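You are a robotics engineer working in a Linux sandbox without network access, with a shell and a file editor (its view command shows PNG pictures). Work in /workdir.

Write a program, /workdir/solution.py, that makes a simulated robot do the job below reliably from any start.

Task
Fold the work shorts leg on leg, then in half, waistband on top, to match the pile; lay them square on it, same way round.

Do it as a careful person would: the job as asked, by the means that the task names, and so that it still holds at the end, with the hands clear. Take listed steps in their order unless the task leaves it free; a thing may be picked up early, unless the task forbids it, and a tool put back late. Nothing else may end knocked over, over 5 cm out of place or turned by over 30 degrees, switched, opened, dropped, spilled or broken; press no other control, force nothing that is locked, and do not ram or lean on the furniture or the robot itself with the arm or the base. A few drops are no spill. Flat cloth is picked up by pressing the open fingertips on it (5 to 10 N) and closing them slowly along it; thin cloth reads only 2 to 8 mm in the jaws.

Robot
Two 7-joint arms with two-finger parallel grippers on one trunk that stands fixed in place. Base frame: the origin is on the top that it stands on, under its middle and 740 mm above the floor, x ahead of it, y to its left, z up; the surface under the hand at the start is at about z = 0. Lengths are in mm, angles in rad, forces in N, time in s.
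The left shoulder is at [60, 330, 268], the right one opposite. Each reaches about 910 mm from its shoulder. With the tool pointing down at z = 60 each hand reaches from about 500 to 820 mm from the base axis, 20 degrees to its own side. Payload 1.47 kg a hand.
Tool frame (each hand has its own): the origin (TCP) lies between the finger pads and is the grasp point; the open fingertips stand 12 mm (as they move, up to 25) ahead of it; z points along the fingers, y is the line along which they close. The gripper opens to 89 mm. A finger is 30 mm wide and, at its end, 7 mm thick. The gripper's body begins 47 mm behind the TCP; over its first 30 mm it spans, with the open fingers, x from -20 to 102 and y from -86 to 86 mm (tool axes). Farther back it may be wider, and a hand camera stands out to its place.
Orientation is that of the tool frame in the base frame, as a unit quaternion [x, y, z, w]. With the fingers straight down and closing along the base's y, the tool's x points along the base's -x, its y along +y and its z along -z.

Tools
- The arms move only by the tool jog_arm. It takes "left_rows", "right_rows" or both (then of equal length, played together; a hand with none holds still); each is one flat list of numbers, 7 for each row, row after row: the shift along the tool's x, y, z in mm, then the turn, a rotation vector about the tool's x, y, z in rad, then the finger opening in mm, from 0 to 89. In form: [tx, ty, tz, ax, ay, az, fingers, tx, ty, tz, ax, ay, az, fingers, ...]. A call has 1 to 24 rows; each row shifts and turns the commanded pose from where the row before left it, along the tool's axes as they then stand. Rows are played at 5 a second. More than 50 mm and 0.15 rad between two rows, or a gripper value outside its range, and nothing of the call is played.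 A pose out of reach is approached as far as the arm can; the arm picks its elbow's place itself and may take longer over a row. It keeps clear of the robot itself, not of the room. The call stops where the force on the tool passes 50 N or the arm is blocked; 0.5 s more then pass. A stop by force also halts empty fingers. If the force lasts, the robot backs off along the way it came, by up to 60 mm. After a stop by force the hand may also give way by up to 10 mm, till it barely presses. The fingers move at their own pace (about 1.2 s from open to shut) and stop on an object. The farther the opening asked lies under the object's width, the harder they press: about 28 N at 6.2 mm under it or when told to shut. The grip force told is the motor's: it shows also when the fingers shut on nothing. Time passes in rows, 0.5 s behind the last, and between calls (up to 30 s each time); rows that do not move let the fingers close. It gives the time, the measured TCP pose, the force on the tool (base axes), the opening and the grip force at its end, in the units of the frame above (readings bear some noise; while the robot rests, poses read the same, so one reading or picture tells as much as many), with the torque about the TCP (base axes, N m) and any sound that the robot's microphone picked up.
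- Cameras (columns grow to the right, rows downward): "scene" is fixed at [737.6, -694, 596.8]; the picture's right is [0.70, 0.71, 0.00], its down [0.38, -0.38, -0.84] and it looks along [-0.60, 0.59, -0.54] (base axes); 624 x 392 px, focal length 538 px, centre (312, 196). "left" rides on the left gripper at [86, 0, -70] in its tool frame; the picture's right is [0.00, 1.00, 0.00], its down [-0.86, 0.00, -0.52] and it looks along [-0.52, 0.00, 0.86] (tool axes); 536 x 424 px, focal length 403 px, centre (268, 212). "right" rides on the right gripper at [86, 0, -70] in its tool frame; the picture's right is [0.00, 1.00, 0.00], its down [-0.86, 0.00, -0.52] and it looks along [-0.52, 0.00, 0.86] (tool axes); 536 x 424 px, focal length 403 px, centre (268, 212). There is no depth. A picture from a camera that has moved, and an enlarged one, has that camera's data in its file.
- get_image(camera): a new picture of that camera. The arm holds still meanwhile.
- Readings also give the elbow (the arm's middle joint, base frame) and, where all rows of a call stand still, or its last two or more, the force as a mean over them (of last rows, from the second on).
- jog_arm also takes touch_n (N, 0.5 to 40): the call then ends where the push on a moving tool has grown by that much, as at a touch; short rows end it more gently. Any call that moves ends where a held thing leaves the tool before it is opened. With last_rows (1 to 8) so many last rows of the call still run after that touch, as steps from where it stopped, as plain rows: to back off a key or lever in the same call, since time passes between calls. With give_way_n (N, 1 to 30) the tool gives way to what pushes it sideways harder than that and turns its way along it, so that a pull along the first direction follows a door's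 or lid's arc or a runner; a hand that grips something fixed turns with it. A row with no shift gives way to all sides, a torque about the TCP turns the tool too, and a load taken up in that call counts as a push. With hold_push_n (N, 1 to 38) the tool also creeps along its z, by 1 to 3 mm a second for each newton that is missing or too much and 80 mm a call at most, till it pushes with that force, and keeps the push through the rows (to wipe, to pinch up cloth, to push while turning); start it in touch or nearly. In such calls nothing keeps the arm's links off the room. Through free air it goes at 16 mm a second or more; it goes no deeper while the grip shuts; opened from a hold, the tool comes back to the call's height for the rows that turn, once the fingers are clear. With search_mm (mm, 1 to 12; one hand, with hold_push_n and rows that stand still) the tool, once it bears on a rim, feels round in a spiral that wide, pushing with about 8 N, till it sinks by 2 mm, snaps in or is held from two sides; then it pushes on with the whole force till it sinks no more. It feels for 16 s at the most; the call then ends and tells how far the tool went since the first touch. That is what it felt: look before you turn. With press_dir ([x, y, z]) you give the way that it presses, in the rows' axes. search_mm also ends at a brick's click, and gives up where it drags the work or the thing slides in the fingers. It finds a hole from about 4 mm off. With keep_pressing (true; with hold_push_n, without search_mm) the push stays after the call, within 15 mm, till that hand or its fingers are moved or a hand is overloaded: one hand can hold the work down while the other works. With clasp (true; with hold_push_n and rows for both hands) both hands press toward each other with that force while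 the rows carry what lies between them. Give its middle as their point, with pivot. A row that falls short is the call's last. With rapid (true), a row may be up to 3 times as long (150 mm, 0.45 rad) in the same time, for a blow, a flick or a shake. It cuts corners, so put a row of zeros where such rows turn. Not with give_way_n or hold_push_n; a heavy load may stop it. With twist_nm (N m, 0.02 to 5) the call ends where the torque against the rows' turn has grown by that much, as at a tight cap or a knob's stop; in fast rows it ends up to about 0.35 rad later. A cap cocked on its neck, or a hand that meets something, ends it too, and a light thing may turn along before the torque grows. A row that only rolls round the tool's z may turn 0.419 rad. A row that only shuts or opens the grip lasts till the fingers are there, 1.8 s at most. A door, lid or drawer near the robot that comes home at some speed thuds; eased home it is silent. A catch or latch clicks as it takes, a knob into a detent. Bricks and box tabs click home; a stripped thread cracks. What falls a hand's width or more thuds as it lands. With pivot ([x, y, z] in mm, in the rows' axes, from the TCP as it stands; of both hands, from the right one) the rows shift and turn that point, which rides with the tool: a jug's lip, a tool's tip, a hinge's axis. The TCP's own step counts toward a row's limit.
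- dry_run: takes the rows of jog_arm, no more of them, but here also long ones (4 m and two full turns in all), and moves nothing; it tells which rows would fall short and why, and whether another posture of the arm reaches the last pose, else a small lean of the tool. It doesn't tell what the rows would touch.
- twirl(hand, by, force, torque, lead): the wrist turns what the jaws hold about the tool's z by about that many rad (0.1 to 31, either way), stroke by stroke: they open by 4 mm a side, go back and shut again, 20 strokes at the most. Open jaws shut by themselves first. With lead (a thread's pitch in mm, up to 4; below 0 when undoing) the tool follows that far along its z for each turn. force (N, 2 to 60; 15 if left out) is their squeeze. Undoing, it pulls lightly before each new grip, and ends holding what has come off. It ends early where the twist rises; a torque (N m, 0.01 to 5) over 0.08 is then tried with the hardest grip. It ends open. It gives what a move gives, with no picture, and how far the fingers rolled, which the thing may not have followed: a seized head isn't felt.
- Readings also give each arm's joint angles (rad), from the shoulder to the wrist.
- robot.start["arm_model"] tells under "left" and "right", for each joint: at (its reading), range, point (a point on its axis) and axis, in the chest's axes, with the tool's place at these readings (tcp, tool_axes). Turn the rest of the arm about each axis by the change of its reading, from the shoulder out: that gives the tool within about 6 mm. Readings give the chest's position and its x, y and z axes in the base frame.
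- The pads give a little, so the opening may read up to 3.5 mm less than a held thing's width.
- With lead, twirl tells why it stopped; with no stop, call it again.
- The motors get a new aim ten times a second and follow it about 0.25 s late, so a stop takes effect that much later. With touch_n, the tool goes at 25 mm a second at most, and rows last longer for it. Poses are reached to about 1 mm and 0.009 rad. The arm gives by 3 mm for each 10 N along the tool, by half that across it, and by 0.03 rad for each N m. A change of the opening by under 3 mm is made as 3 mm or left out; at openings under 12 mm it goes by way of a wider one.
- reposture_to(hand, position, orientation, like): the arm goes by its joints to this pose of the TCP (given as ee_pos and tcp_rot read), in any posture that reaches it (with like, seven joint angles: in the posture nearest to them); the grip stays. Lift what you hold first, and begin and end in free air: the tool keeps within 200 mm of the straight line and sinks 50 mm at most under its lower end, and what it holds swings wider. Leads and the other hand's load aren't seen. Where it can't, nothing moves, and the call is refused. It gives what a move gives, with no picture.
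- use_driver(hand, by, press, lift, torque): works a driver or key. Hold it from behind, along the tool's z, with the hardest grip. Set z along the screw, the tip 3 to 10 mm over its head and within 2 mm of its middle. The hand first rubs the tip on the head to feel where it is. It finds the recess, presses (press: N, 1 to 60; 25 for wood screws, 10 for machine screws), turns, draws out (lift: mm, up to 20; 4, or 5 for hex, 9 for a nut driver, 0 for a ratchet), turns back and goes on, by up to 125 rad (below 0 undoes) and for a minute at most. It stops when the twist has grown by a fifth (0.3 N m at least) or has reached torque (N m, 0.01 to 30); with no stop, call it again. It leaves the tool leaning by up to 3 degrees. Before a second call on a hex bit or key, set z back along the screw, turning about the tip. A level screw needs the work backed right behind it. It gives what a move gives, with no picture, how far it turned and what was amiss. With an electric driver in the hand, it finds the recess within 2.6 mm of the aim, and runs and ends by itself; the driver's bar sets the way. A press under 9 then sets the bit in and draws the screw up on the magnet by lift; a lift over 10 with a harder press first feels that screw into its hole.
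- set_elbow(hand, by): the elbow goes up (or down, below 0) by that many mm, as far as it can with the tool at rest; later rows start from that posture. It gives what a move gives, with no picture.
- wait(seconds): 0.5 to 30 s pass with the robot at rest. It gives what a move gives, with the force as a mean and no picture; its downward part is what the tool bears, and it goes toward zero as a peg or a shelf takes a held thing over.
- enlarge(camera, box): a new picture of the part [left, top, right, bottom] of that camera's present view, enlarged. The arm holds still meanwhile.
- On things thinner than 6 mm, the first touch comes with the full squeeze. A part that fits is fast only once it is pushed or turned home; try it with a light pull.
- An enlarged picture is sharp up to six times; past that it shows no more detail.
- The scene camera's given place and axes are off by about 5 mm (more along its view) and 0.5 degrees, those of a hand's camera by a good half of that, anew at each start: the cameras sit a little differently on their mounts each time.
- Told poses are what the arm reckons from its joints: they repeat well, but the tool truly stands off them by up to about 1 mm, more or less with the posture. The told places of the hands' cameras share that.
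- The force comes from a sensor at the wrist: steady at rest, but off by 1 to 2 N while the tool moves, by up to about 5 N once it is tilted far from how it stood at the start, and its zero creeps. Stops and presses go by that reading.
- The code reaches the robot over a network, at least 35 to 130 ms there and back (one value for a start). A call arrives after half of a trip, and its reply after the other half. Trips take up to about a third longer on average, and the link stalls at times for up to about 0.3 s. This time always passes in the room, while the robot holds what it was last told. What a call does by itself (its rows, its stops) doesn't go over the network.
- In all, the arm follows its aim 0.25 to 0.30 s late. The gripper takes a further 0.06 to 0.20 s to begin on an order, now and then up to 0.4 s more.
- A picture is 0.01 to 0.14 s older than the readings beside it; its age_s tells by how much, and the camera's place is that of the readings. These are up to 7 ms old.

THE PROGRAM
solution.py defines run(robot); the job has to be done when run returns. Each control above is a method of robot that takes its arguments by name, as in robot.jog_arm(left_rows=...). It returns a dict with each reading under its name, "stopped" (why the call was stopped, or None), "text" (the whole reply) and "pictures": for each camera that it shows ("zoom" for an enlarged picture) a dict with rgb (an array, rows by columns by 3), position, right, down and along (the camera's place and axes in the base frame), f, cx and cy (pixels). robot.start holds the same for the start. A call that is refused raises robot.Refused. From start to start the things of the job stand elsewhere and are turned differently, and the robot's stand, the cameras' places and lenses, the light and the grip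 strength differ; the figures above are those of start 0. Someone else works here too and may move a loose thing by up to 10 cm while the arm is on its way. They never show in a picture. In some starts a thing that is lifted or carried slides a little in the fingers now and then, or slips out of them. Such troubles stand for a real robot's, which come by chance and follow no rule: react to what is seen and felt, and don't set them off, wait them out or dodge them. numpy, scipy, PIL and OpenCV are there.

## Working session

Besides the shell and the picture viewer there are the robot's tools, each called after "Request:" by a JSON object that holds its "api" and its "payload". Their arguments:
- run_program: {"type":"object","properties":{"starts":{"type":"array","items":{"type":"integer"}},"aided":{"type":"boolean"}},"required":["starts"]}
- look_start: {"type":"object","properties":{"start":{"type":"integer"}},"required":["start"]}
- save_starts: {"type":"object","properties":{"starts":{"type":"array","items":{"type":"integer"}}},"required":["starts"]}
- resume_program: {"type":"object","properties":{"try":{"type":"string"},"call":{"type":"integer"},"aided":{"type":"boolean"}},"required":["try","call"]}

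Start 0 reads:
clock: 0.0
left_ee_pos: [385.0, -69.0, 332.3]
left_tcp_rot: [0.0, 1.0, 0.0, 0.0]
left_wrist_force: [0.0, 0.0, 0.0]
left_wrist_torque: [0.0, 0.0, 0.0]
left_width: 88.8
left_gripper_force: 0.0
left_joint angles: [0.808, 0.126, 0.086, 1.592, -0.01, 1.424, -2.248]
left_elbow: [118.0, 263.2, 552.0]
right_ee_pos: [378.6, -516.7, 334.7]
right_tcp_rot: [0.0, 1.0, 0.0, 0.0]
right_wrist_force: [0.0, 0.0, 0.0]
right_wrist_torque: [0.0, 0.0, 0.0]
right_width: 88.8
right_gripper_force: 0.0
right_joint angles: [-1.007, -0.407, 0.382, 2.101, 0.15, 1.422, 2.466]
right_elbow: [38.9, -260.0, 556.0]
chest position: [-0.1, 0.1, 268.0]
chest axes: [[1.0, 0.0, 0.0], [0.0, 1.0, 0.0], [0.0, 0.0, 1.0]]
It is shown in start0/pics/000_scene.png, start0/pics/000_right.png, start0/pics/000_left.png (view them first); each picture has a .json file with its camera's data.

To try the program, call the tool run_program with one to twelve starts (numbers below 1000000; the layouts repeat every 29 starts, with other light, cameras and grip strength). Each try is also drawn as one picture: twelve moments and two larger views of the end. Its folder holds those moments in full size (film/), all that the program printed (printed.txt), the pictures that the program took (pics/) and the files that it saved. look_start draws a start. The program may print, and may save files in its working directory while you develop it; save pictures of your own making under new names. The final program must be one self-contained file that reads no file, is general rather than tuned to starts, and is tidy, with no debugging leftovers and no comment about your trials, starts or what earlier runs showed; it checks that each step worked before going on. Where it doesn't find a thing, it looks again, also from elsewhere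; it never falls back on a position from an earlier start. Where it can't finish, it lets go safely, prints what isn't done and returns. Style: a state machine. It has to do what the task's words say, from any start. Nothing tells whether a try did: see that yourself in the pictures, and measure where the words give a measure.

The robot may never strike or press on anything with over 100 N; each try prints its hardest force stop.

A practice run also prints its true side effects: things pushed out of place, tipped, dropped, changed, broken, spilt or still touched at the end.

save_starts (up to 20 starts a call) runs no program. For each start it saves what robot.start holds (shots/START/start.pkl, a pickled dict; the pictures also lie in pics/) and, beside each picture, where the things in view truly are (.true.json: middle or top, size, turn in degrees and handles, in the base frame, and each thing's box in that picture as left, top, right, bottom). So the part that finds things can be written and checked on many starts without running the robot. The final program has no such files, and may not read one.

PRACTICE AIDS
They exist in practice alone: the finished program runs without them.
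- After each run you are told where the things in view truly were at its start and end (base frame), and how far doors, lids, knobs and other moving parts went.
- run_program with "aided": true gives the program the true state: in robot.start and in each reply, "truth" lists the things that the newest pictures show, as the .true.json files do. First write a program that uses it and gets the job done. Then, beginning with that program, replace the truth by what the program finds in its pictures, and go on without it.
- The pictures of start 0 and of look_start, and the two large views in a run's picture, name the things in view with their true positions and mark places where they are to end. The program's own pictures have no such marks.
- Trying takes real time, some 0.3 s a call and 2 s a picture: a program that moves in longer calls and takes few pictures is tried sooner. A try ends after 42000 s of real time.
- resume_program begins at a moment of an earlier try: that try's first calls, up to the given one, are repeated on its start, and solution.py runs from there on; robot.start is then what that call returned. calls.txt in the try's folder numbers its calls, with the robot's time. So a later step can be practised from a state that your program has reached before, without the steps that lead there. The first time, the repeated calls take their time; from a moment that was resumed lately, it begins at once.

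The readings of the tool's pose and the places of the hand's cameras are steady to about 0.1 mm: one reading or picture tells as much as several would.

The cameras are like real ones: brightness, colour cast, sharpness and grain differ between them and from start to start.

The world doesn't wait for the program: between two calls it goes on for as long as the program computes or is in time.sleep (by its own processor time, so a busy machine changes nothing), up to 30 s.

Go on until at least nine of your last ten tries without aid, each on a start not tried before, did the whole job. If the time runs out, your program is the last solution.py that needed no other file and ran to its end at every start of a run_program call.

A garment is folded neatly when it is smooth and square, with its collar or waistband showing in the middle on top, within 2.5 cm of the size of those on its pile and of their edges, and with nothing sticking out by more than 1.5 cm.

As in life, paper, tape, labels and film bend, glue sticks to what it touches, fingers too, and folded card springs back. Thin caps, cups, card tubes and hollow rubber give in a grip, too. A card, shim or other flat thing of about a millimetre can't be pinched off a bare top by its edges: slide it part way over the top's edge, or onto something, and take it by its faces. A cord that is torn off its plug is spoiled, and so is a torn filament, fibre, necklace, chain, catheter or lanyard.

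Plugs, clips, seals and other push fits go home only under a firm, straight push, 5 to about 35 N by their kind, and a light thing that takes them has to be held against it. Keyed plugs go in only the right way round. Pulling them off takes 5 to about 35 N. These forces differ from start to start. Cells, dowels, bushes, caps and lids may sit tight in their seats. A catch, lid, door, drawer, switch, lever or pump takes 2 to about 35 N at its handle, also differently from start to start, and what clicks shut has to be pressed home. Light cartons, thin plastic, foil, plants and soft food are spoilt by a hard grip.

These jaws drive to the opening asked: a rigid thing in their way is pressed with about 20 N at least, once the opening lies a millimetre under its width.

```bash
cd /workdir; ls -laR . | head -50; cat start0/pics/*.json; nproc; free -g; python3 -c "import numpy, scipy, cv2, PIL; print(numpy.__version__, scipy.__version__, cv2.__version__, PIL.__version__)"; python3 --version
```

```text
.:
total 16
drwxr-xr-x  4 agent agent 4096 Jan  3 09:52 .
drwxr-xr-x 22 root  root  4096 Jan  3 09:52 ..
drwxr-xr-x  2 agent agent 4096 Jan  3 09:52 pics
drwxr-xr-x  3 agent agent 4096 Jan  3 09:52 start0

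./pics:
total 8
drwxr-xr-x 2 agent agent 4096 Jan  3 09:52 .
drwxr-xr-x 4 agent agent 4096 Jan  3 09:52 ..

./start0:
total 12
drwxr-xr-x 3 agent agent 4096 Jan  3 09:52 .
drwxr-xr-x 4 agent agent 4096 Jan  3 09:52 ..
drwxr-xr-x 2 agent agent 4096 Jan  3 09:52 pics

./start0/pics:
total 880
drwxr-xr-x 2 agent agent   4096 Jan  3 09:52 .
drwxr-xr-x 3 agent agent   4096 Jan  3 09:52 ..
-rw-r--r-- 1 agent agent    189 Jan  1  1970 000_left.json
-rw-r--r-- 1 agent agent 257882 Jan  1  1970 000_left.png
-rw-r--r-- 1 agent agent    189 Jan  1  1970 000_right.json
-rw-r--r-- 1 agent agent 248220 Jan  1  1970 000_right.png
-rw-r--r-- 1 agent agent    195 Jan  1  1970 000_scene.json
-rw-r--r-- 1 agent agent 372583 Jan  1  1970 000_scene.png
{"position": [298.6, -69.2, 403.0], "right": [-0.0001, 1.0, 0.0002], "down": [0.8556, -0.0, 0.5178], "along": [0.5178, 0.0002, -0.8556], "f": 402.8, "cx": 268.0, "cy": 212.0, "age_s": 0.03}{"position": [290.7, -516.3, 403.9], "right": [-0.0012, 1.0, 0.001], "down": [0.8553, 0.0005, 0.518], "along": [0.518, 0.0015, -0.8553], "f": 402.8, "cx": 268.0, "cy": 212.0, "age_s": 0.02}{"position": [737.6, -694.0, 596.8], "right": [0.7029, 0.7113, 0.0], "down": [0.3849, -0.3804, -0.8409], "along": [-0.5981, 0.5911, -0.5412], "f": 538.5, "cx": 312.0, "cy": 196.0, "age_s": 0.038}2
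               total        used        free      shared  buff/cache   available
Mem:               3           0           3           0           0           3
Swap:              0           0           0
2.3.5 1.16.1 4.12.0 12.3.0
Python 3.13.15
```

View /workdir/start0/pics/000_scene.png

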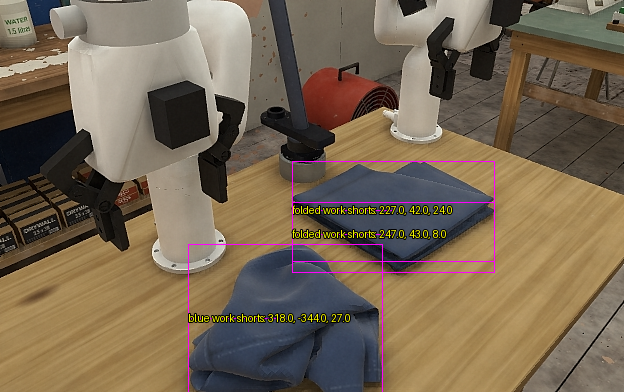

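View /workdir/start0/pics/000_right.png

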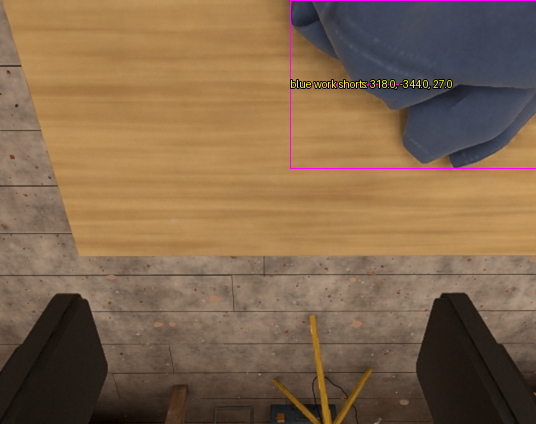

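View /workdir/start0/pics/000_left.png

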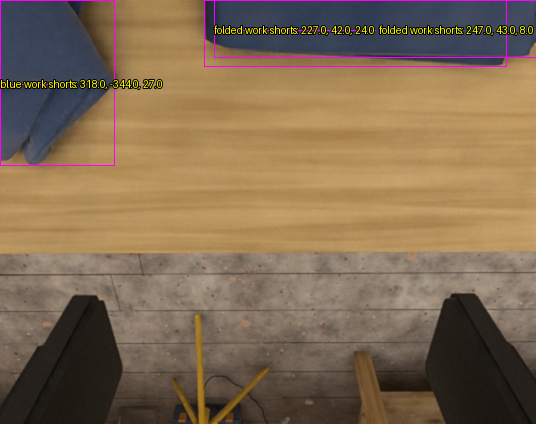

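Request:
{"api": "save_starts", "payload": {"starts": [0,1,2,3,4,5,6,7,8,9,10,11,12,13,14,15,16,17,18,19]}}

```text
shots/0: start.pkl, pics/000_scene.true.json, pics/000_right.true.json, pics/000_left.true.json
shots/1: start.pkl, pics/000_scene.true.json, pics/000_right.true.json, pics/000_left.true.json
shots/2: start.pkl, pics/000_scene.true.json, pics/000_right.true.json, pics/000_left.true.json
shots/3: start.pkl, pics/000_scene.true.json, pics/000_right.true.json, pics/000_left.true.json
shots/4: start.pkl, pics/000_scene.true.json, pics/000_right.true.json, pics/000_left.true.json
shots/5: start.pkl, pics/000_scene.true.json, pics/000_right.true.json, pics/000_left.true.json
shots/6: start.pkl, pics/000_scene.true.json, pics/000_right.true.json, pics/000_left.true.json
shots/7: start.pkl, pics/000_scene.true.json, pics/000_right.true.json, pics/000_left.true.json
shots/8: start.pkl, pics/000_scene.true.json, pics/000_right.true.json, pics/000_left.true.json
shots/9: start.pkl, pics/000_scene.true.json, pics/000_right.true.json, pics/000_left.true.json
shots/10: start.pkl, pics/000_scene.true.json, pics/000_right.true.json, pics/000_left.true.json
shots/11: start.pkl, pics/000_scene.true.json, pics/000_right.true.json, pics/000_left.true.json
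shots/12: start.pkl, pics/000_scene.true.json, pics/000_right.true.json, pics/000_left.true.json
shots/13: start.pkl, pics/000_scene.true.json, pics/000_right.true.json, pics/000_left.true.json
shots/14: start.pkl, pics/000_scene.true.json, pics/000_right.true.json, pics/000_left.true.json
shots/15: start.pkl, pics/000_scene.true.json, pics/000_right.true.json, pics/000_left.true.json
shots/16: start.pkl, pics/000_scene.true.json, pics/000_right.true.json, pics/000_left.true.json
shots/17: start.pkl, pics/000_scene.true.json, pics/000_right.true.json, pics/000_left.true.json
shots/18: start.pkl, pics/000_scene.true.json, pics/000_right.true.json, pics/000_left.true.json
shots/19: start.pkl, pics/000_scene.true.json, pics/000_right.true.json, pics/000_left.true.json
```

Request:
{"api": "look_start", "payload": {"start": 1}}

```text
clock: 0.0
left_ee_pos: [461.8, 29.7, 364.6]
left_tcp_rot: [0.0, 1.0, 0.0, 0.0]
left_wrist_force: [0.0, 0.0, 0.0]
left_wrist_torque: [0.0, 0.0, 0.0]
left_width: 88.9
left_gripper_force: 0.0
left_joint angles: [0.429, 0.093, 0.227, 1.541, -0.021, 1.51, -2.485]
left_elbow: [125.9, 287.0, 554.9]
right_ee_pos: [332.6, -395.5, 355.3]
right_tcp_rot: [0.0, 1.0, 0.0, 0.0]
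right_wrist_force: [0.0, 0.0, 0.0]
right_wrist_torque: [0.0, 0.0, 0.0]
right_width: 88.9
right_gripper_force: 0.1
right_joint angles: [-1.55, -1.068, 0.665, 2.196, 0.597, 1.852, 2.138]
right_elbow: [87.0, -93.0, 445.1]
chest position: [0.0, 0.0, 268.0]
chest axes: [[1.0, 0.0, 0.0], [0.0, 1.0, 0.0], [0.0, 0.0, 1.0]]
pictures: runs/002_start1/pics/000_scene.png, runs/002_start1/pics/000_right.png, runs/002_start1/pics/000_left.png
```

Request:
{"api": "save_starts", "payload": {"starts": [20,21,22,23,24,25,26,27,28]}}

```text
shots/20: start.pkl, pics/000_scene.true.json, pics/000_right.true.json, pics/000_left.true.json
shots/21: start.pkl, pics/000_scene.true.json, pics/000_right.true.json, pics/000_left.true.json
shots/22: start.pkl, pics/000_scene.true.json, pics/000_right.true.json, pics/000_left.true.json
shots/23: start.pkl, pics/000_scene.true.json, pics/000_right.true.json, pics/000_left.true.json
shots/24: start.pkl, pics/000_scene.true.json, pics/000_right.true.json, pics/000_left.true.json
shots/25: start.pkl, pics/000_scene.true.json, pics/000_right.true.json, pics/000_left.true.json
shots/26: start.pkl, pics/000_scene.true.json, pics/000_right.true.json, pics/000_left.true.json
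shots/27: start.pkl, pics/000_scene.true.json, pics/000_right.true.json, pics/000_left.true.json
shots/28: start.pkl, pics/000_scene.true.json, pics/000_right.true.json, pics/000_left.true.json
```

```bash
cd /workdir; ls shots/0 shots/0/pics; cat shots/0/pics/*.true.json; python3 -c "
import pickle
s=pickle.load(open('shots/0/start.pkl','rb'))
for k,v in s.items():
    if k=='pictures':
        for c,p in v.items(): print(c,{a:(b if a!='rgb' else b.shape) for a,b in p.items()})
    else: print(k,':',v)
"
```

```text
shots/0:
pics
start.pkl

shots/0/pics:
000_left.json
000_left.png
000_left.true.json
000_right.json
000_right.png
000_right.true.json
000_scene.json
000_scene.png
000_scene.true.json
{"time_s": 0.0, "things": [{"name": "blue work shorts", "centre": [318.0, -344.0, 27.0], "corners": [[206.0, -185.0, 6.0], [162.0, -281.0, 2.0], [320.0, -494.0, 20.0], [472.0, -318.0, 14.0]], "top_z": 85.0, "own_corners": [[272.0, -307.0, 2.0], [283.0, -432.0, 1.0], [278.0, -374.0, 13.0], [229.0, -346.0, 1.0]], "lies_open": 0.24, "neck": [298.0, -485.0, 34.0], "box": [0, 0, 114, 165]}, {"name": "folded work shorts", "centre": [227.0, 42.0, 24.0], "size": [317.0, 278.0, 16.0], "yaw": 89.0, "tilt": 0, "foot_top_z": [16.0, 32.0], "box": [214, 0, 536, 57]}, {"name": "folded work shorts", "centre": [247.0, 43.0, 8.0], "size": [317.0, 278.0, 16.0], "yaw": 87.0, "tilt": 0, "foot_top_z": [-3.0, 18.0], "box": [204, 0, 506, 66]}]}{"time_s": 0.0, "things": [{"name": "blue work shorts", "centre": [318.0, -344.0, 27.0], "corners": [[206.0, -185.0, 6.0], [162.0, -281.0, 2.0], [320.0, -494.0, 20.0], [472.0, -318.0, 14.0]], "top_z": 85.0, "own_corners": [[272.0, -307.0, 2.0], [283.0, -432.0, 1.0], [278.0, -374.0, 13.0], [229.0, -346.0, 1.0]], "lies_open": 0.24, "neck": [298.0, -485.0, 34.0],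 "box": [290, 0, 536, 168]}, {"name": "folded work shorts", "centre": [227.0, 42.0, 24.0], "size": [317.0, 278.0, 16.0], "yaw": 89.0, "tilt": 0, "foot_top_z": [16.0, 32.0]}, {"name": "folded work shorts", "centre": [247.0, 43.0, 8.0], "size": [317.0, 278.0, 16.0], "yaw": 87.0, "tilt": 0, "foot_top_z": [-3.0, 18.0]}]}{"time_s": 0.0, "things": [{"name": "blue work shorts", "centre": [318.0, -344.0, 27.0], "corners": [[206.0, -185.0, 6.0], [162.0, -281.0, 2.0], [320.0, -494.0, 20.0], [472.0, -318.0, 14.0]], "top_z": 85.0, "own_corners": [[272.0, -307.0, 2.0], [283.0, -432.0, 1.0], [278.0, -374.0, 13.0], [229.0, -346.0, 1.0]], "lies_open": 0.24, "neck": [298.0, -485.0, 34.0], "box": [188, 244, 382, 392]}, {"name": "folded work shorts", "centre": [227.0, 42.0, 24.0], "size": [317.0, 278.0, 16.0], "yaw": 89.0, "tilt": 0, "foot_top_z": [16.0, 32.0], "box": [292, 161, 494, 261]}, {"name": "folded work shorts", "centre": [247.0, 43.0, 8.0], "size": [317.0, 278.0, 16.0], "yaw": 87.0, "tilt": 0, "foot_top_z": [-3.0, 18.0], "box": [292, 202, 494, 272]}]}stopped : None
text : clock: 0.0
left_ee_pos: [385.0, -69.0, 332.3]
left_tcp_rot: [0.0, 1.0, 0.0, 0.0]
left_wrist_force: [0.0, 0.0, 0.0]
left_wrist_torque: [0.0, 0.0, 0.0]
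left_width: 88.8
left_gripper_force: 0.0
left_joint angles: [0.808, 0.126, 0.086, 1.592, -0.01, 1.424, -2.248]
left_elbow: [118.0, 263.2, 552.0]
right_ee_pos: [378.6, -516.7, 334.7]
right_tcp_rot: [0.0, 1.0, 0.0, 0.0]
right_wrist_force: [0.0, 0.0, 0.0]
right_wrist_torque: [0.0, 0.0, 0.0]
right_width: 88.8
right_gripper_force: 0.0
right_joint angles: [-1.007, -0.407, 0.382, 2.101, 0.15, 1.422, 2.466]
right_elbow: [38.9, -260.0, 556.0]
chest position: [-0.1, 0.1, 268.0]
chest axes: [[1.0, 0.0, 0.0], [0.0, 1.0, 0.0], [0.0, 0.0, 1.0]]
clock : 0.0
left_ee_pos : [385.0, -69.0, 332.3]
left_tcp_rot : [0.0, 1.0, 0.0, 0.0]
left_wrist_force : [0.0, 0.0, 0.0]
left_wrist_torque : [0.0, 0.0, 0.0]
left_width : 88.8
left_gripper_force : 0.0
left_joint angles : [0.808, 0.126, 0.086, 1.592, -0.01, 1.424, -2.248]
left_elbow : [118.0, 263.2, 552.0]
right_ee_pos : [378.6, -516.7, 334.7]
right_tcp_rot : [0.0, 1.0, 0.0, 0.0]
right_wrist_force : [0.0, 0.0, 0.0]
right_wrist_torque : [0.0, 0.0, 0.0]
right_width : 88.8
right_gripper_force : 0.0
right_joint angles : [-1.007, -0.407, 0.382, 2.101, 0.15, 1.422, 2.466]
right_elbow : [38.9, -260.0, 556.0]
chest position : [-0.1, 0.1, 268.0]
chest axes : [[1.0, 0.0, 0.0], [0.0, 1.0, 0.0], [0.0, 0.0, 1.0]]
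scene {'position': array([ 737.6, -694. ,  596.8]), 'right': array([0.7029, 0.7113, 0.    ]), 'down': array([ 0.3849, -0.3804, -0.8409]), 'along': array([-0.5981,  0.5911, -0.5412]), 'f': 538.5, 'cx': 312.0, 'cy': 196.0, 'age_s': 0.038, 'rgb': (392, 624, 3)}
right {'position': array([ 290.7, -516.3,  403.9]), 'right': array([-0.0012,  1.    ,  0.001 ]), 'down': array([8.553e-01, 5.000e-04, 5.180e-01]), 'along': array([ 0.518 ,  0.0015, -0.8553]), 'f': 402.8, 'cx': 268.0, 'cy': 212.0, 'age_s': 0.02, 'rgb': (424, 536, 3)}
left {'position': array([298.6, -69.2, 403. ]), 'right': array([-1.e-04,  1.e+00,  2.e-04]), 'down': array([ 0.8556, -0.    ,  0.5178]), 'along': array([ 5.178e-01,  2.000e-04, -8.556e-01]), 'f': 402.8, 'cx': 268.0, 'cy': 212.0, 'age_s': 0.03, 'rgb': (424, 536, 3)}
arm_model : {'left': {'at': [0.80756, 0.12497, 0.08639, 1.59226, -0.01082, 1.42436, -2.24764], 'range': [[-3.05433, 3.05433], [-2.02458, 2.05949], [-3.05433, 3.05433], [-0.05236, 3.15905], [-3.05433, 3.05433], [-1.65806, 3.10669], [-3.05433, 3.05433]], 'point': [[60.0, 330.0, 0.0], [60.0, 330.0, 0.0], [85.2, 303.6, 290.8], [117.8, 263.0, 284.2], [337.6, -9.6, 311.1], [337.6, -9.6, 311.1], [385.2, -68.9, 214.1]], 'axis': [[0.0, 0.0, -1.0], [0.7226, 0.6913, 0.0], [-0.0861, 0.09, -0.9922], [0.779, 0.6269, -0.0107], [-0.619, 0.7718, 0.1455], [0.7801, 0.6257, 0.0], [-0.0003, 0.0004, 1.0]], 'slides': [False, False, False, False, False, False, False], 'tcp': [385.2, -69.0, 64.3], 'tool_axes': [[-1.0, 0.0007, -0.0003], [0.0007, 1.0, -0.0004], [0.0003, -0.0004, -1.0]]}, 'right': {'at': [-1.00671, -0.40579, 0.38188, 2.10068, 0.15027, 1.42209, 2.4658], 'range': [[-3.05433, 3.05433], [-2.02458, 2.05949], [-3.05433, 3.05433], [-0.05236, 3.15905], [-3.05433, 3.05433], [-1.65806, 3.10669], [-3.05433, 3.05433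]], 'point': [[60.0, -330.0, 0.0], [60.0, -330.0, 0.0], [-1.8, -232.3, 269.2], [38.6, -259.6, 288.5], [319.0, -469.5, 313.5], [319.0, -469.5, 313.5], [378.4, -517.0, 216.5]], 'axis': [[0.0, 0.0, 1.0], [0.845, 0.5347, 0.0], [-0.2111, 0.3336, 0.9188], [0.6011, 0.7855, -0.1471], [0.7718, -0.6184, -0.1482], [0.6254, 0.7803, 0.0009], [0.0006, 0.0007, -1.0]], 'slides': [False, False, False, False, False, False, False], 'tcp': [378.5, -516.9, 66.7], 'tool_axes': [[-1.0, -0.0002, -0.0006], [-0.0002, 1.0, 0.0007], [0.0006, 0.0007, -1.0]]}}
```

```bash
cd /workdir; mkdir -p dev; cat > dev/mont.py <<'E'
import pickle,json,numpy as np,cv2
for g,rng in enumerate([range(0,12),range(12,24),range(24,29)]):
    ims=[]
    for i in rng:
        s=pickle.load(open(f'shots/{i}/start.pkl','rb'))
        im=s['pictures']['scene']['rgb'][:,:,::-1].copy()
        cv2.putText(im,str(i),(10,30),0,1,(0,255,255),2)
        ims.append(im)
    while len(ims)%3: ims.append(np.zeros_like(ims[0]))
    cv2.imwrite(f'dev/m{g}.png',np.vstack([np.hstack(ims[k:k+3]) for k in range(0,len(ims),3)]))
for i in range(29):
    s=pickle.load(open(f'shots/{i}/start.pkl','rb'))
    t=json.load(open(f'shots/{i}/pics/000_scene.true.json'))
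    print(i,s['left_ee_pos'],s['right_ee_pos'],s['pictures']['scene']['position'],s['pictures']['scene']['f'],s['pictures']['left']['f'])
    for th in t['things']:
        th.pop('box',None);th.pop('corners',None)
        print('   ',list(th.values()))
E
python3 dev/mont.py
```

```text
0 [385.0, -69.0, 332.3] [378.6, -516.7, 334.7] [ 737.6 -694.   596.8] 538.5 402.8
    ['blue work shorts', [318.0, -344.0, 27.0], 85.0, [[272.0, -307.0, 2.0], [283.0, -432.0, 1.0], [278.0, -374.0, 13.0], [229.0, -346.0, 1.0]], 0.24, [298.0, -485.0, 34.0]]
    ['folded work shorts', [227.0, 42.0, 24.0], [317.0, 278.0, 16.0], 89.0, 0, [16.0, 32.0]]
    ['folded work shorts', [247.0, 43.0, 8.0], [317.0, 278.0, 16.0], 87.0, 0, [-3.0, 18.0]]
1 [461.8, 29.7, 364.6] [332.6, -395.5, 355.3] [ 866.7 -216.7  701.7] 538.5 402.8
    ['blue work shorts', [353.0, -201.0, 27.0], 85.0, [[324.0, -150.0, 2.0], [288.0, -269.0, 1.0], [304.0, -214.0, 13.0], [269.0, -170.0, 1.0]], 0.24, [282.0, -324.0, 34.0]]
    ['folded work shorts', [372.0, 300.0, 24.0], [317.0, 278.0, 16.0], 95.0, 0, [16.0, 32.0]]
    ['folded work shorts', [391.0, 301.0, 8.0], [317.0, 278.0, 16.0], 92.0, 0, [-3.0, 18.0]]
2 [414.7, 205.1, 303.1] [362.7, -145.7, 337.0] [777.2  93.6 777.8] 538.5 402.8
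    ['blue work shorts', [241.0, -52.0, 27.0], 85.0, [[227.0, 4.0, 2.0], [160.0, -101.0, 1.0], [191.0, -52.0, 13.0], [169.0, 0.0, 1.0]], 0.24, [139.0, -152.0, 33.0]]
    ['folded work shorts', [500.0, 425.0, 24.0], [317.0, 278.0, 16.0], 46.0, 0, [16.0, 32.0]]
    ['folded work shorts', [515.0, 414.0, 8.0], [317.0, 278.0, 16.0], 44.0, 0, [-3.0, 18.0]]
3 [462.8, -6.5, 358.8] [378.9, -517.0, 295.4] [ 922.5 -491.7  637. ] 538.5 402.8
    ['blue work shorts', [293.0, -414.0, 27.0], 86.0, [[253.0, -373.0, 1.0], [247.0, -496.0, 1.0], [249.0, -440.0, 13.0], [204.0, -405.0, 1.0]], 0.24, [255.0, -552.0, 34.0]]
    ['folded work shorts', [257.0, 71.0, 24.0], [317.0, 278.0, 16.0], 110.0, 0, [16.0, 32.0]]
    ['folded work shorts', [280.0, 66.0, 8.0], [317.0, 278.0, 16.0], 108.0, 0, [-3.0, 18.0]]
4 [397.9, 236.7, 330.4] [433.0, -163.8, 257.0] [840.6 284.3 708.6] 538.5 402.8
    ['blue work shorts', [203.0, -34.0, 27.0], 86.0, [[196.0, 23.0, 2.0], [117.0, -72.0, 1.0], [153.0, -28.0, 13.0], [138.0, 26.0, 1.0]], 0.24, [90.0, -121.0, 33.0]]
    ['folded work shorts', [493.0, 469.0, 24.0], [317.0, 278.0, 16.0], 35.0, 0, [16.0, 32.0]]
    ['folded work shorts', [496.0, 450.0, 8.0], [317.0, 278.0, 16.0], 32.0, 0, [-3.0, 18.0]]
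5 [388.5, -49.6, 293.5] [417.7, -472.9, 300.5] [ 807.6 -304.8  683.7] 538.5 402.8
    ['blue work shorts', [378.0, -238.0, 27.0], 86.0, [[330.0, -206.0, 2.0], [352.0, -328.0, 1.0], [341.0, -272.0, 13.0], [290.0, -248.0, 1.0]], 0.24, [372.0, -380.0, 34.0]]
    ['folded work shorts', [299.0, 233.0, 24.0], [317.0, 278.0, 16.0], 102.0, 0, [16.0, 32.0]]
    ['folded work shorts', [316.0, 230.0, 8.0], [317.0, 278.0, 16.0], 100.0, 0, [-3.0, 18.0]]
6 [420.4, 194.0, 257.1] [443.4, -132.5, 285.3] [-69.1 340.3 833.6] 538.5 402.8
    ['blue work shorts', [227.0, -5.0, 27.0], 86.0, [[230.0, 53.0, 2.0], [135.0, -26.0, 1.0], [179.0, 11.0, 13.0], [174.0, 67.0, 1.0]], 0.24, [99.0, -69.0, 34.0]]
    ['folded work shorts', [490.0, 383.0, 24.0], [317.0, 278.0, 16.0], 30.0, 0, [16.0, 32.0]]
    ['folded work shorts', [488.0, 366.0, 8.0], [317.0, 278.0, 16.0], 27.0, 0, [-3.0, 18.0]]
7 [429.7, 171.6, 262.3] [373.0, -119.0, 301.4] [811.7  25.1 727.7] 538.5 402.8
    ['blue work shorts', [261.0, 10.0, 27.0], 85.0, [[258.0, 68.0, 1.0], [172.0, -22.0, 1.0], [211.0, 20.0, 13.0], [200.0, 76.0, 1.0]], 0.24, [142.0, -68.0, 33.0]]
    ['folded work shorts', [504.0, 399.0, 24.0], [317.0, 278.0, 16.0], 32.0, 0, [16.0, 32.0]]
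    ['folded work shorts', [504.0, 381.0, 8.0], [317.0, 278.0, 16.0], 29.0, 0, [-3.0, 18.0]]
8 [456.3, -76.7, 274.5] [368.6, -525.4, 366.6] [ 703.8 -878.  1056.8] 538.5 402.8
    ['blue work shorts', [309.0, -142.0, 27.0], 85.0, [[283.0, -90.0, 1.0], [243.0, -208.0, 1.0], [261.0, -153.0, 13.0], [227.0, -109.0, 1.0]], 0.24, [235.0, -263.0, 33.0]]
    ['folded work shorts', [299.0, 250.0, 24.0], [317.0, 278.0, 16.0], 82.0, 0, [16.0, 32.0]]
    ['folded work shorts', [316.0, 241.0, 8.0], [317.0, 278.0, 16.0], 80.0, 0, [-3.0, 18.0]]
9 [500.7, -18.5, 298.3] [430.8, -474.3, 265.3] [881.  -86.7 674. ] 538.5 402.8
    ['blue work shorts', [292.0, -157.0, 27.0], 86.0, [[267.0, -106.0, 1.0], [224.0, -222.0, 1.0], [243.0, -168.0, 13.0], [211.0, -122.0, 1.0]], 0.24, [214.0, -277.0, 34.0]]
    ['folded work shorts', [284.0, 233.0, 24.0], [317.0, 278.0, 16.0], 89.0, 0, [16.0, 32.0]]
    ['folded work shorts', [304.0, 232.0, 8.0], [317.0, 278.0, 16.0], 86.0, 0, [-3.0, 18.0]]
10 [360.3, 153.3, 365.5] [440.6, -142.8, 293.6] [801.6  36.3 737.8] 538.5 402.8
    ['blue work shorts', [211.0, -36.0, 27.0], 85.0, [[184.0, 15.0, 2.0], [144.0, -103.0, 1.0], [162.0, -49.0, 13.0], [128.0, -3.0, 1.0]], 0.24, [137.0, -158.0, 34.0]]
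    ['folded work shorts', [503.0, 408.0, 24.0], [317.0, 278.0, 16.0], 55.0, 0, [16.0, 32.0]]
11 [385.6, 69.2, 287.8] [402.1, -229.8, 310.8] [1035.2 -161.3  871.7] 538.5 402.8
    ['blue work shorts', [318.0, -52.0, 27.0], 85.0, [[274.0, -16.0, 2.0], [283.0, -140.0, 1.0], [278.0, -83.0, 13.0], [230.0, -54.0, 1.0]], 0.24, [297.0, -193.0, 34.0]]
    ['folded work shorts', [321.0, 357.0, 24.0], [317.0, 278.0, 16.0], 73.0, 0, [16.0, 32.0]]
    ['folded work shorts', [331.0, 342.0, 8.0], [317.0, 278.0, 16.0], 70.0, 0, [-3.0, 18.0]]
12 [357.2, 161.1, 332.9] [364.4, -145.4, 325.5] [683.5  43.9 803.6] 538.5 402.8
    ['blue work shorts', [188.0, 22.0, 27.0], 85.0, [[175.0, 78.0, 2.0], [106.0, -25.0, 1.0], [137.0, 23.0, 13.0], [117.0, 75.0, 1.0]], 0.24, [85.0, -76.0, 33.0]]
13 [372.4, 121.3, 355.0] [442.6, -327.7, 279.2] [-45.2 384.4 664.9] 538.5 402.8
    ['blue work shorts', [388.0, -71.0, 27.0], 86.0, [[352.0, -26.0, 2.0], [336.0, -149.0, 1.0], [343.0, -92.0, 13.0], [301.0, -54.0, 1.0]], 0.24, [339.0, -205.0, 34.0]]
14 [400.9, 230.4, 300.1] [444.9, -126.8, 279.2] [878.5 204.2 684.3] 538.5 402.8
    ['blue work shorts', [234.0, 14.0, 27.0], 86.0, [[221.0, 71.0, 2.0], [152.0, -32.0, 1.0], [183.0, 16.0, 13.0], [163.0, 68.0, 1.0]], 0.24, [130.0, -83.0, 34.0]]
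    ['folded work shorts', [474.0, 448.0, 24.0], [317.0, 278.0, 16.0], 46.0, 0, [16.0, 32.0]]
    ['folded work shorts', [490.0, 436.0, 8.0], [317.0, 278.0, 16.0], 43.0, 0, [-3.0, 18.0]]
15 [390.3, -34.6, 317.1] [437.7, -496.6, 297.4] [ 892.6 -677.4 1006.2] 538.5 402.8
    ['blue work shorts', [354.0, -135.0, 27.0], 85.0, [[330.0, -83.0, 1.0], [284.0, -198.0, 1.0], [305.0, -145.0, 13.0], [274.0, -98.0, 1.0]], 0.24, [274.0, -253.0, 33.0]]
    ['folded work shorts', [363.0, 314.0, 24.0], [317.0, 278.0, 16.0], 100.0, 0, [16.0, 32.0]]
16 [318.9, -28.8, 366.1] [348.3, -494.5, 367.2] [ 754.8 -647.5  594.4] 538.5 402.8
    ['blue work shorts', [367.0, -228.0, 27.0], 85.0, [[312.0, -209.0, 2.0], [364.0, -322.0, 1.0], [339.0, -270.0, 13.0], [284.0, -260.0, 1.0]], 0.24, [397.0, -367.0, 34.0]]
17 [381.7, 82.9, 285.2] [345.5, -184.8, 349.5] [ 797.7 -188.4  548.8] 538.5 402.8
    ['blue work shorts', [288.0, -98.0, 27.0], 85.0, [[255.0, -51.0, 2.0], [230.0, -172.0, 1.0], [241.0, -116.0, 13.0], [202.0, -75.0, 1.0]], 0.24, [230.0, -228.0, 34.0]]
    ['folded work shorts', [317.0, 421.0, 24.0], [317.0, 278.0, 16.0], 91.0, 0, [16.0, 32.0]]
    ['folded work shorts', [336.0, 423.0, 8.0], [317.0, 278.0, 16.0], 88.0, 0, [-3.0, 18.0]]
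18 [389.5, 39.5, 306.6] [491.9, -359.7, 289.2] [ 793.7 -104.7  745. ] 538.5 402.8
    ['blue work shorts', [385.0, -166.0, 27.0], 86.0, [[337.0, -134.0, 1.0], [359.0, -257.0, 1.0], [348.0, -200.0, 13.0], [297.0, -177.0, 1.0]], 0.24, [379.0, -308.0, 34.0]]
    ['folded work shorts', [307.0, 305.0, 24.0], [317.0, 278.0, 16.0], 109.0, 0, [16.0, 32.0]]
    ['folded work shorts', [329.0, 300.0, 8.0], [317.0, 278.0, 16.0], 106.0, 0, [-3.0, 18.0]]
19 [388.5, 48.1, 328.0] [335.4, -318.7, 344.9] [-222.7 -434.9  648.1] 538.5 402.8
    ['blue work shorts', [295.0, -105.0, 27.0], 86.0, [[247.0, -73.0, 1.0], [268.0, -195.0, 1.0], [258.0, -139.0, 13.0], [207.0, -115.0, 1.0]], 0.24, [287.0, -247.0, 34.0]]
20 [490.3, 3.5, 330.9] [431.4, -474.1, 299.0] [ 860.8 -215.5  740.6] 538.5 402.8
    ['blue work shorts', [350.0, -166.0, 27.0], 85.0, [[321.0, -115.0, 2.0], [285.0, -234.0, 1.0], [301.0, -179.0, 13.0], [266.0, -134.0, 1.0]], 0.24, [278.0, -289.0, 33.0]]
    ['folded work shorts', [286.0, 250.0, 24.0], [317.0, 278.0, 16.0], 89.0, 0, [16.0, 32.0]]
    ['folded work shorts', [306.0, 250.0, 8.0], [317.0, 278.0, 16.0], 86.0, 0, [-3.0, 18.0]]
21 [385.1, 70.1, 342.4] [374.6, -272.0, 362.5] [ 771.7 -355.7  609.7] 538.5 402.8
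    ['blue work shorts', [304.0, -114.0, 27.0], 85.0, [[257.0, -81.0, 2.0], [275.0, -203.0, 1.0], [266.0, -147.0, 13.0], [215.0, -122.0, 1.0]], 0.24, [294.0, -256.0, 33.0]]
22 [461.3, 34.5, 354.6] [402.7, -387.5, 305.7] [ 877.5 -291.4  737.3] 538.5 402.8
    ['blue work shorts', [147.0, -56.0, 27.0], 85.0, [[142.0, 2.0, 2.0], [60.0, -92.0, 1.0], [97.0, -48.0, 13.0], [84.0, 7.0, 1.0]], 0.24, [32.0, -140.0, 33.0]]
23 [359.9, 155.6, 321.4] [418.7, -196.5, 265.6] [ 773.7 -217.3  617.9] 538.5 402.8
    ['blue work shorts', [327.0, -39.0, 27.0], 85.0, [[276.0, -11.0, 2.0], [307.0, -131.0, 1.0], [292.0, -76.0, 13.0], [239.0, -56.0, 1.0]], 0.24, [331.0, -181.0, 33.0]]
    ['folded work shorts', [301.0, 391.0, 24.0], [317.0, 278.0, 16.0], 101.0, 0, [16.0, 32.0]]
    ['folded work shorts', [318.0, 389.0, 8.0], [317.0, 278.0, 16.0], 98.0, 0, [-3.0, 18.0]]
24 [462.7, 7.3, 299.1] [379.3, -343.4, 326.8] [ 910.1 -271.1  632.9] 538.5 402.8
    ['blue work shorts', [161.0, -66.0, 27.0], 85.0, [[166.0, -9.0, 2.0], [68.0, -85.0, 1.0], [113.0, -49.0, 13.0], [110.0, 7.0, 1.0]], 0.24, [32.0, -127.0, 33.0]]
    ['folded work shorts', [519.0, 350.0, 24.0], [317.0, 278.0, 16.0], 43.0, 0, [16.0, 32.0]]
    ['folded work shorts', [532.0, 335.0, 8.0], [317.0, 278.0, 16.0], 41.0, 0, [-3.0, 18.0]]
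25 [462.9, -9.5, 268.5] [439.0, -466.7, 293.3] [ 856.7 -257.4  685.9] 538.5 402.8
    ['blue work shorts', [295.0, -355.0, 27.0], 85.0, [[260.0, -309.0, 1.0], [240.0, -431.0, 1.0], [249.0, -375.0, 13.0], [208.0, -335.0, 1.0]], 0.24, [241.0, -487.0, 33.0]]
    ['folded work shorts', [244.0, 78.0, 24.0], [317.0, 278.0, 16.0], 93.0, 0, [16.0, 32.0]]
    ['folded work shorts', [263.0, 80.0, 8.0], [317.0, 278.0, 16.0], 90.0, 0, [-3.0, 18.0]]
26 [389.2, -38.6, 334.9] [363.2, -501.0, 283.1] [ 861.6 -502.2  583.2] 538.5 402.8
    ['blue work shorts', [382.0, -359.0, 27.0], 85.0, [[356.0, -308.0, 1.0], [316.0, -426.0, 1.0], [334.0, -371.0, 13.0], [300.0, -326.0, 1.0]], 0.24, [308.0, -481.0, 33.0]]
    ['folded work shorts', [255.0, 54.0, 24.0], [317.0, 278.0, 16.0], 78.0, 0, [16.0, 32.0]]
    ['folded work shorts', [268.0, 42.0, 8.0], [317.0, 278.0, 16.0], 75.0, 0, [-3.0, 18.0]]
27 [435.4, 156.9, 284.4] [492.1, -346.8, 261.7] [819.7  76.2 740.2] 538.5 402.8
    ['blue work shorts', [375.0, -10.0, 27.0], 85.0, [[350.0, 43.0, 2.0], [306.0, -75.0, 1.0], [326.0, -20.0, 13.0], [294.0, 27.0, 1.0]], 0.24, [297.0, -129.0, 33.0]]
    ['folded work shorts', [322.0, 342.0, 24.0], [317.0, 278.0, 16.0], 98.0, 0, [16.0, 32.0]]
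    ['folded work shorts', [340.0, 341.0, 8.0], [317.0, 278.0, 16.0], 95.0, 0, [-3.0, 18.0]]
28 [428.8, 173.3, 303.2] [369.6, -127.1, 348.0] [755.7 -30.9 781.4] 538.5 402.8
    ['blue work shorts', [222.0, -17.0, 27.0], 85.0, [[227.0, 40.0, 2.0], [130.0, -38.0, 1.0], [175.0, -2.0, 13.0], [170.0, 55.0, 1.0]], 0.24, [94.0, -80.0, 33.0]]
    ['folded work shorts', [528.0, 390.0, 24.0], [317.0, 278.0, 16.0], 60.0, 0, [16.0, 32.0]]
    ['folded work shorts', [539.0, 374.0, 8.0], [317.0, 278.0, 16.0], 57.0, 0, [-3.0, 18.0]]
```

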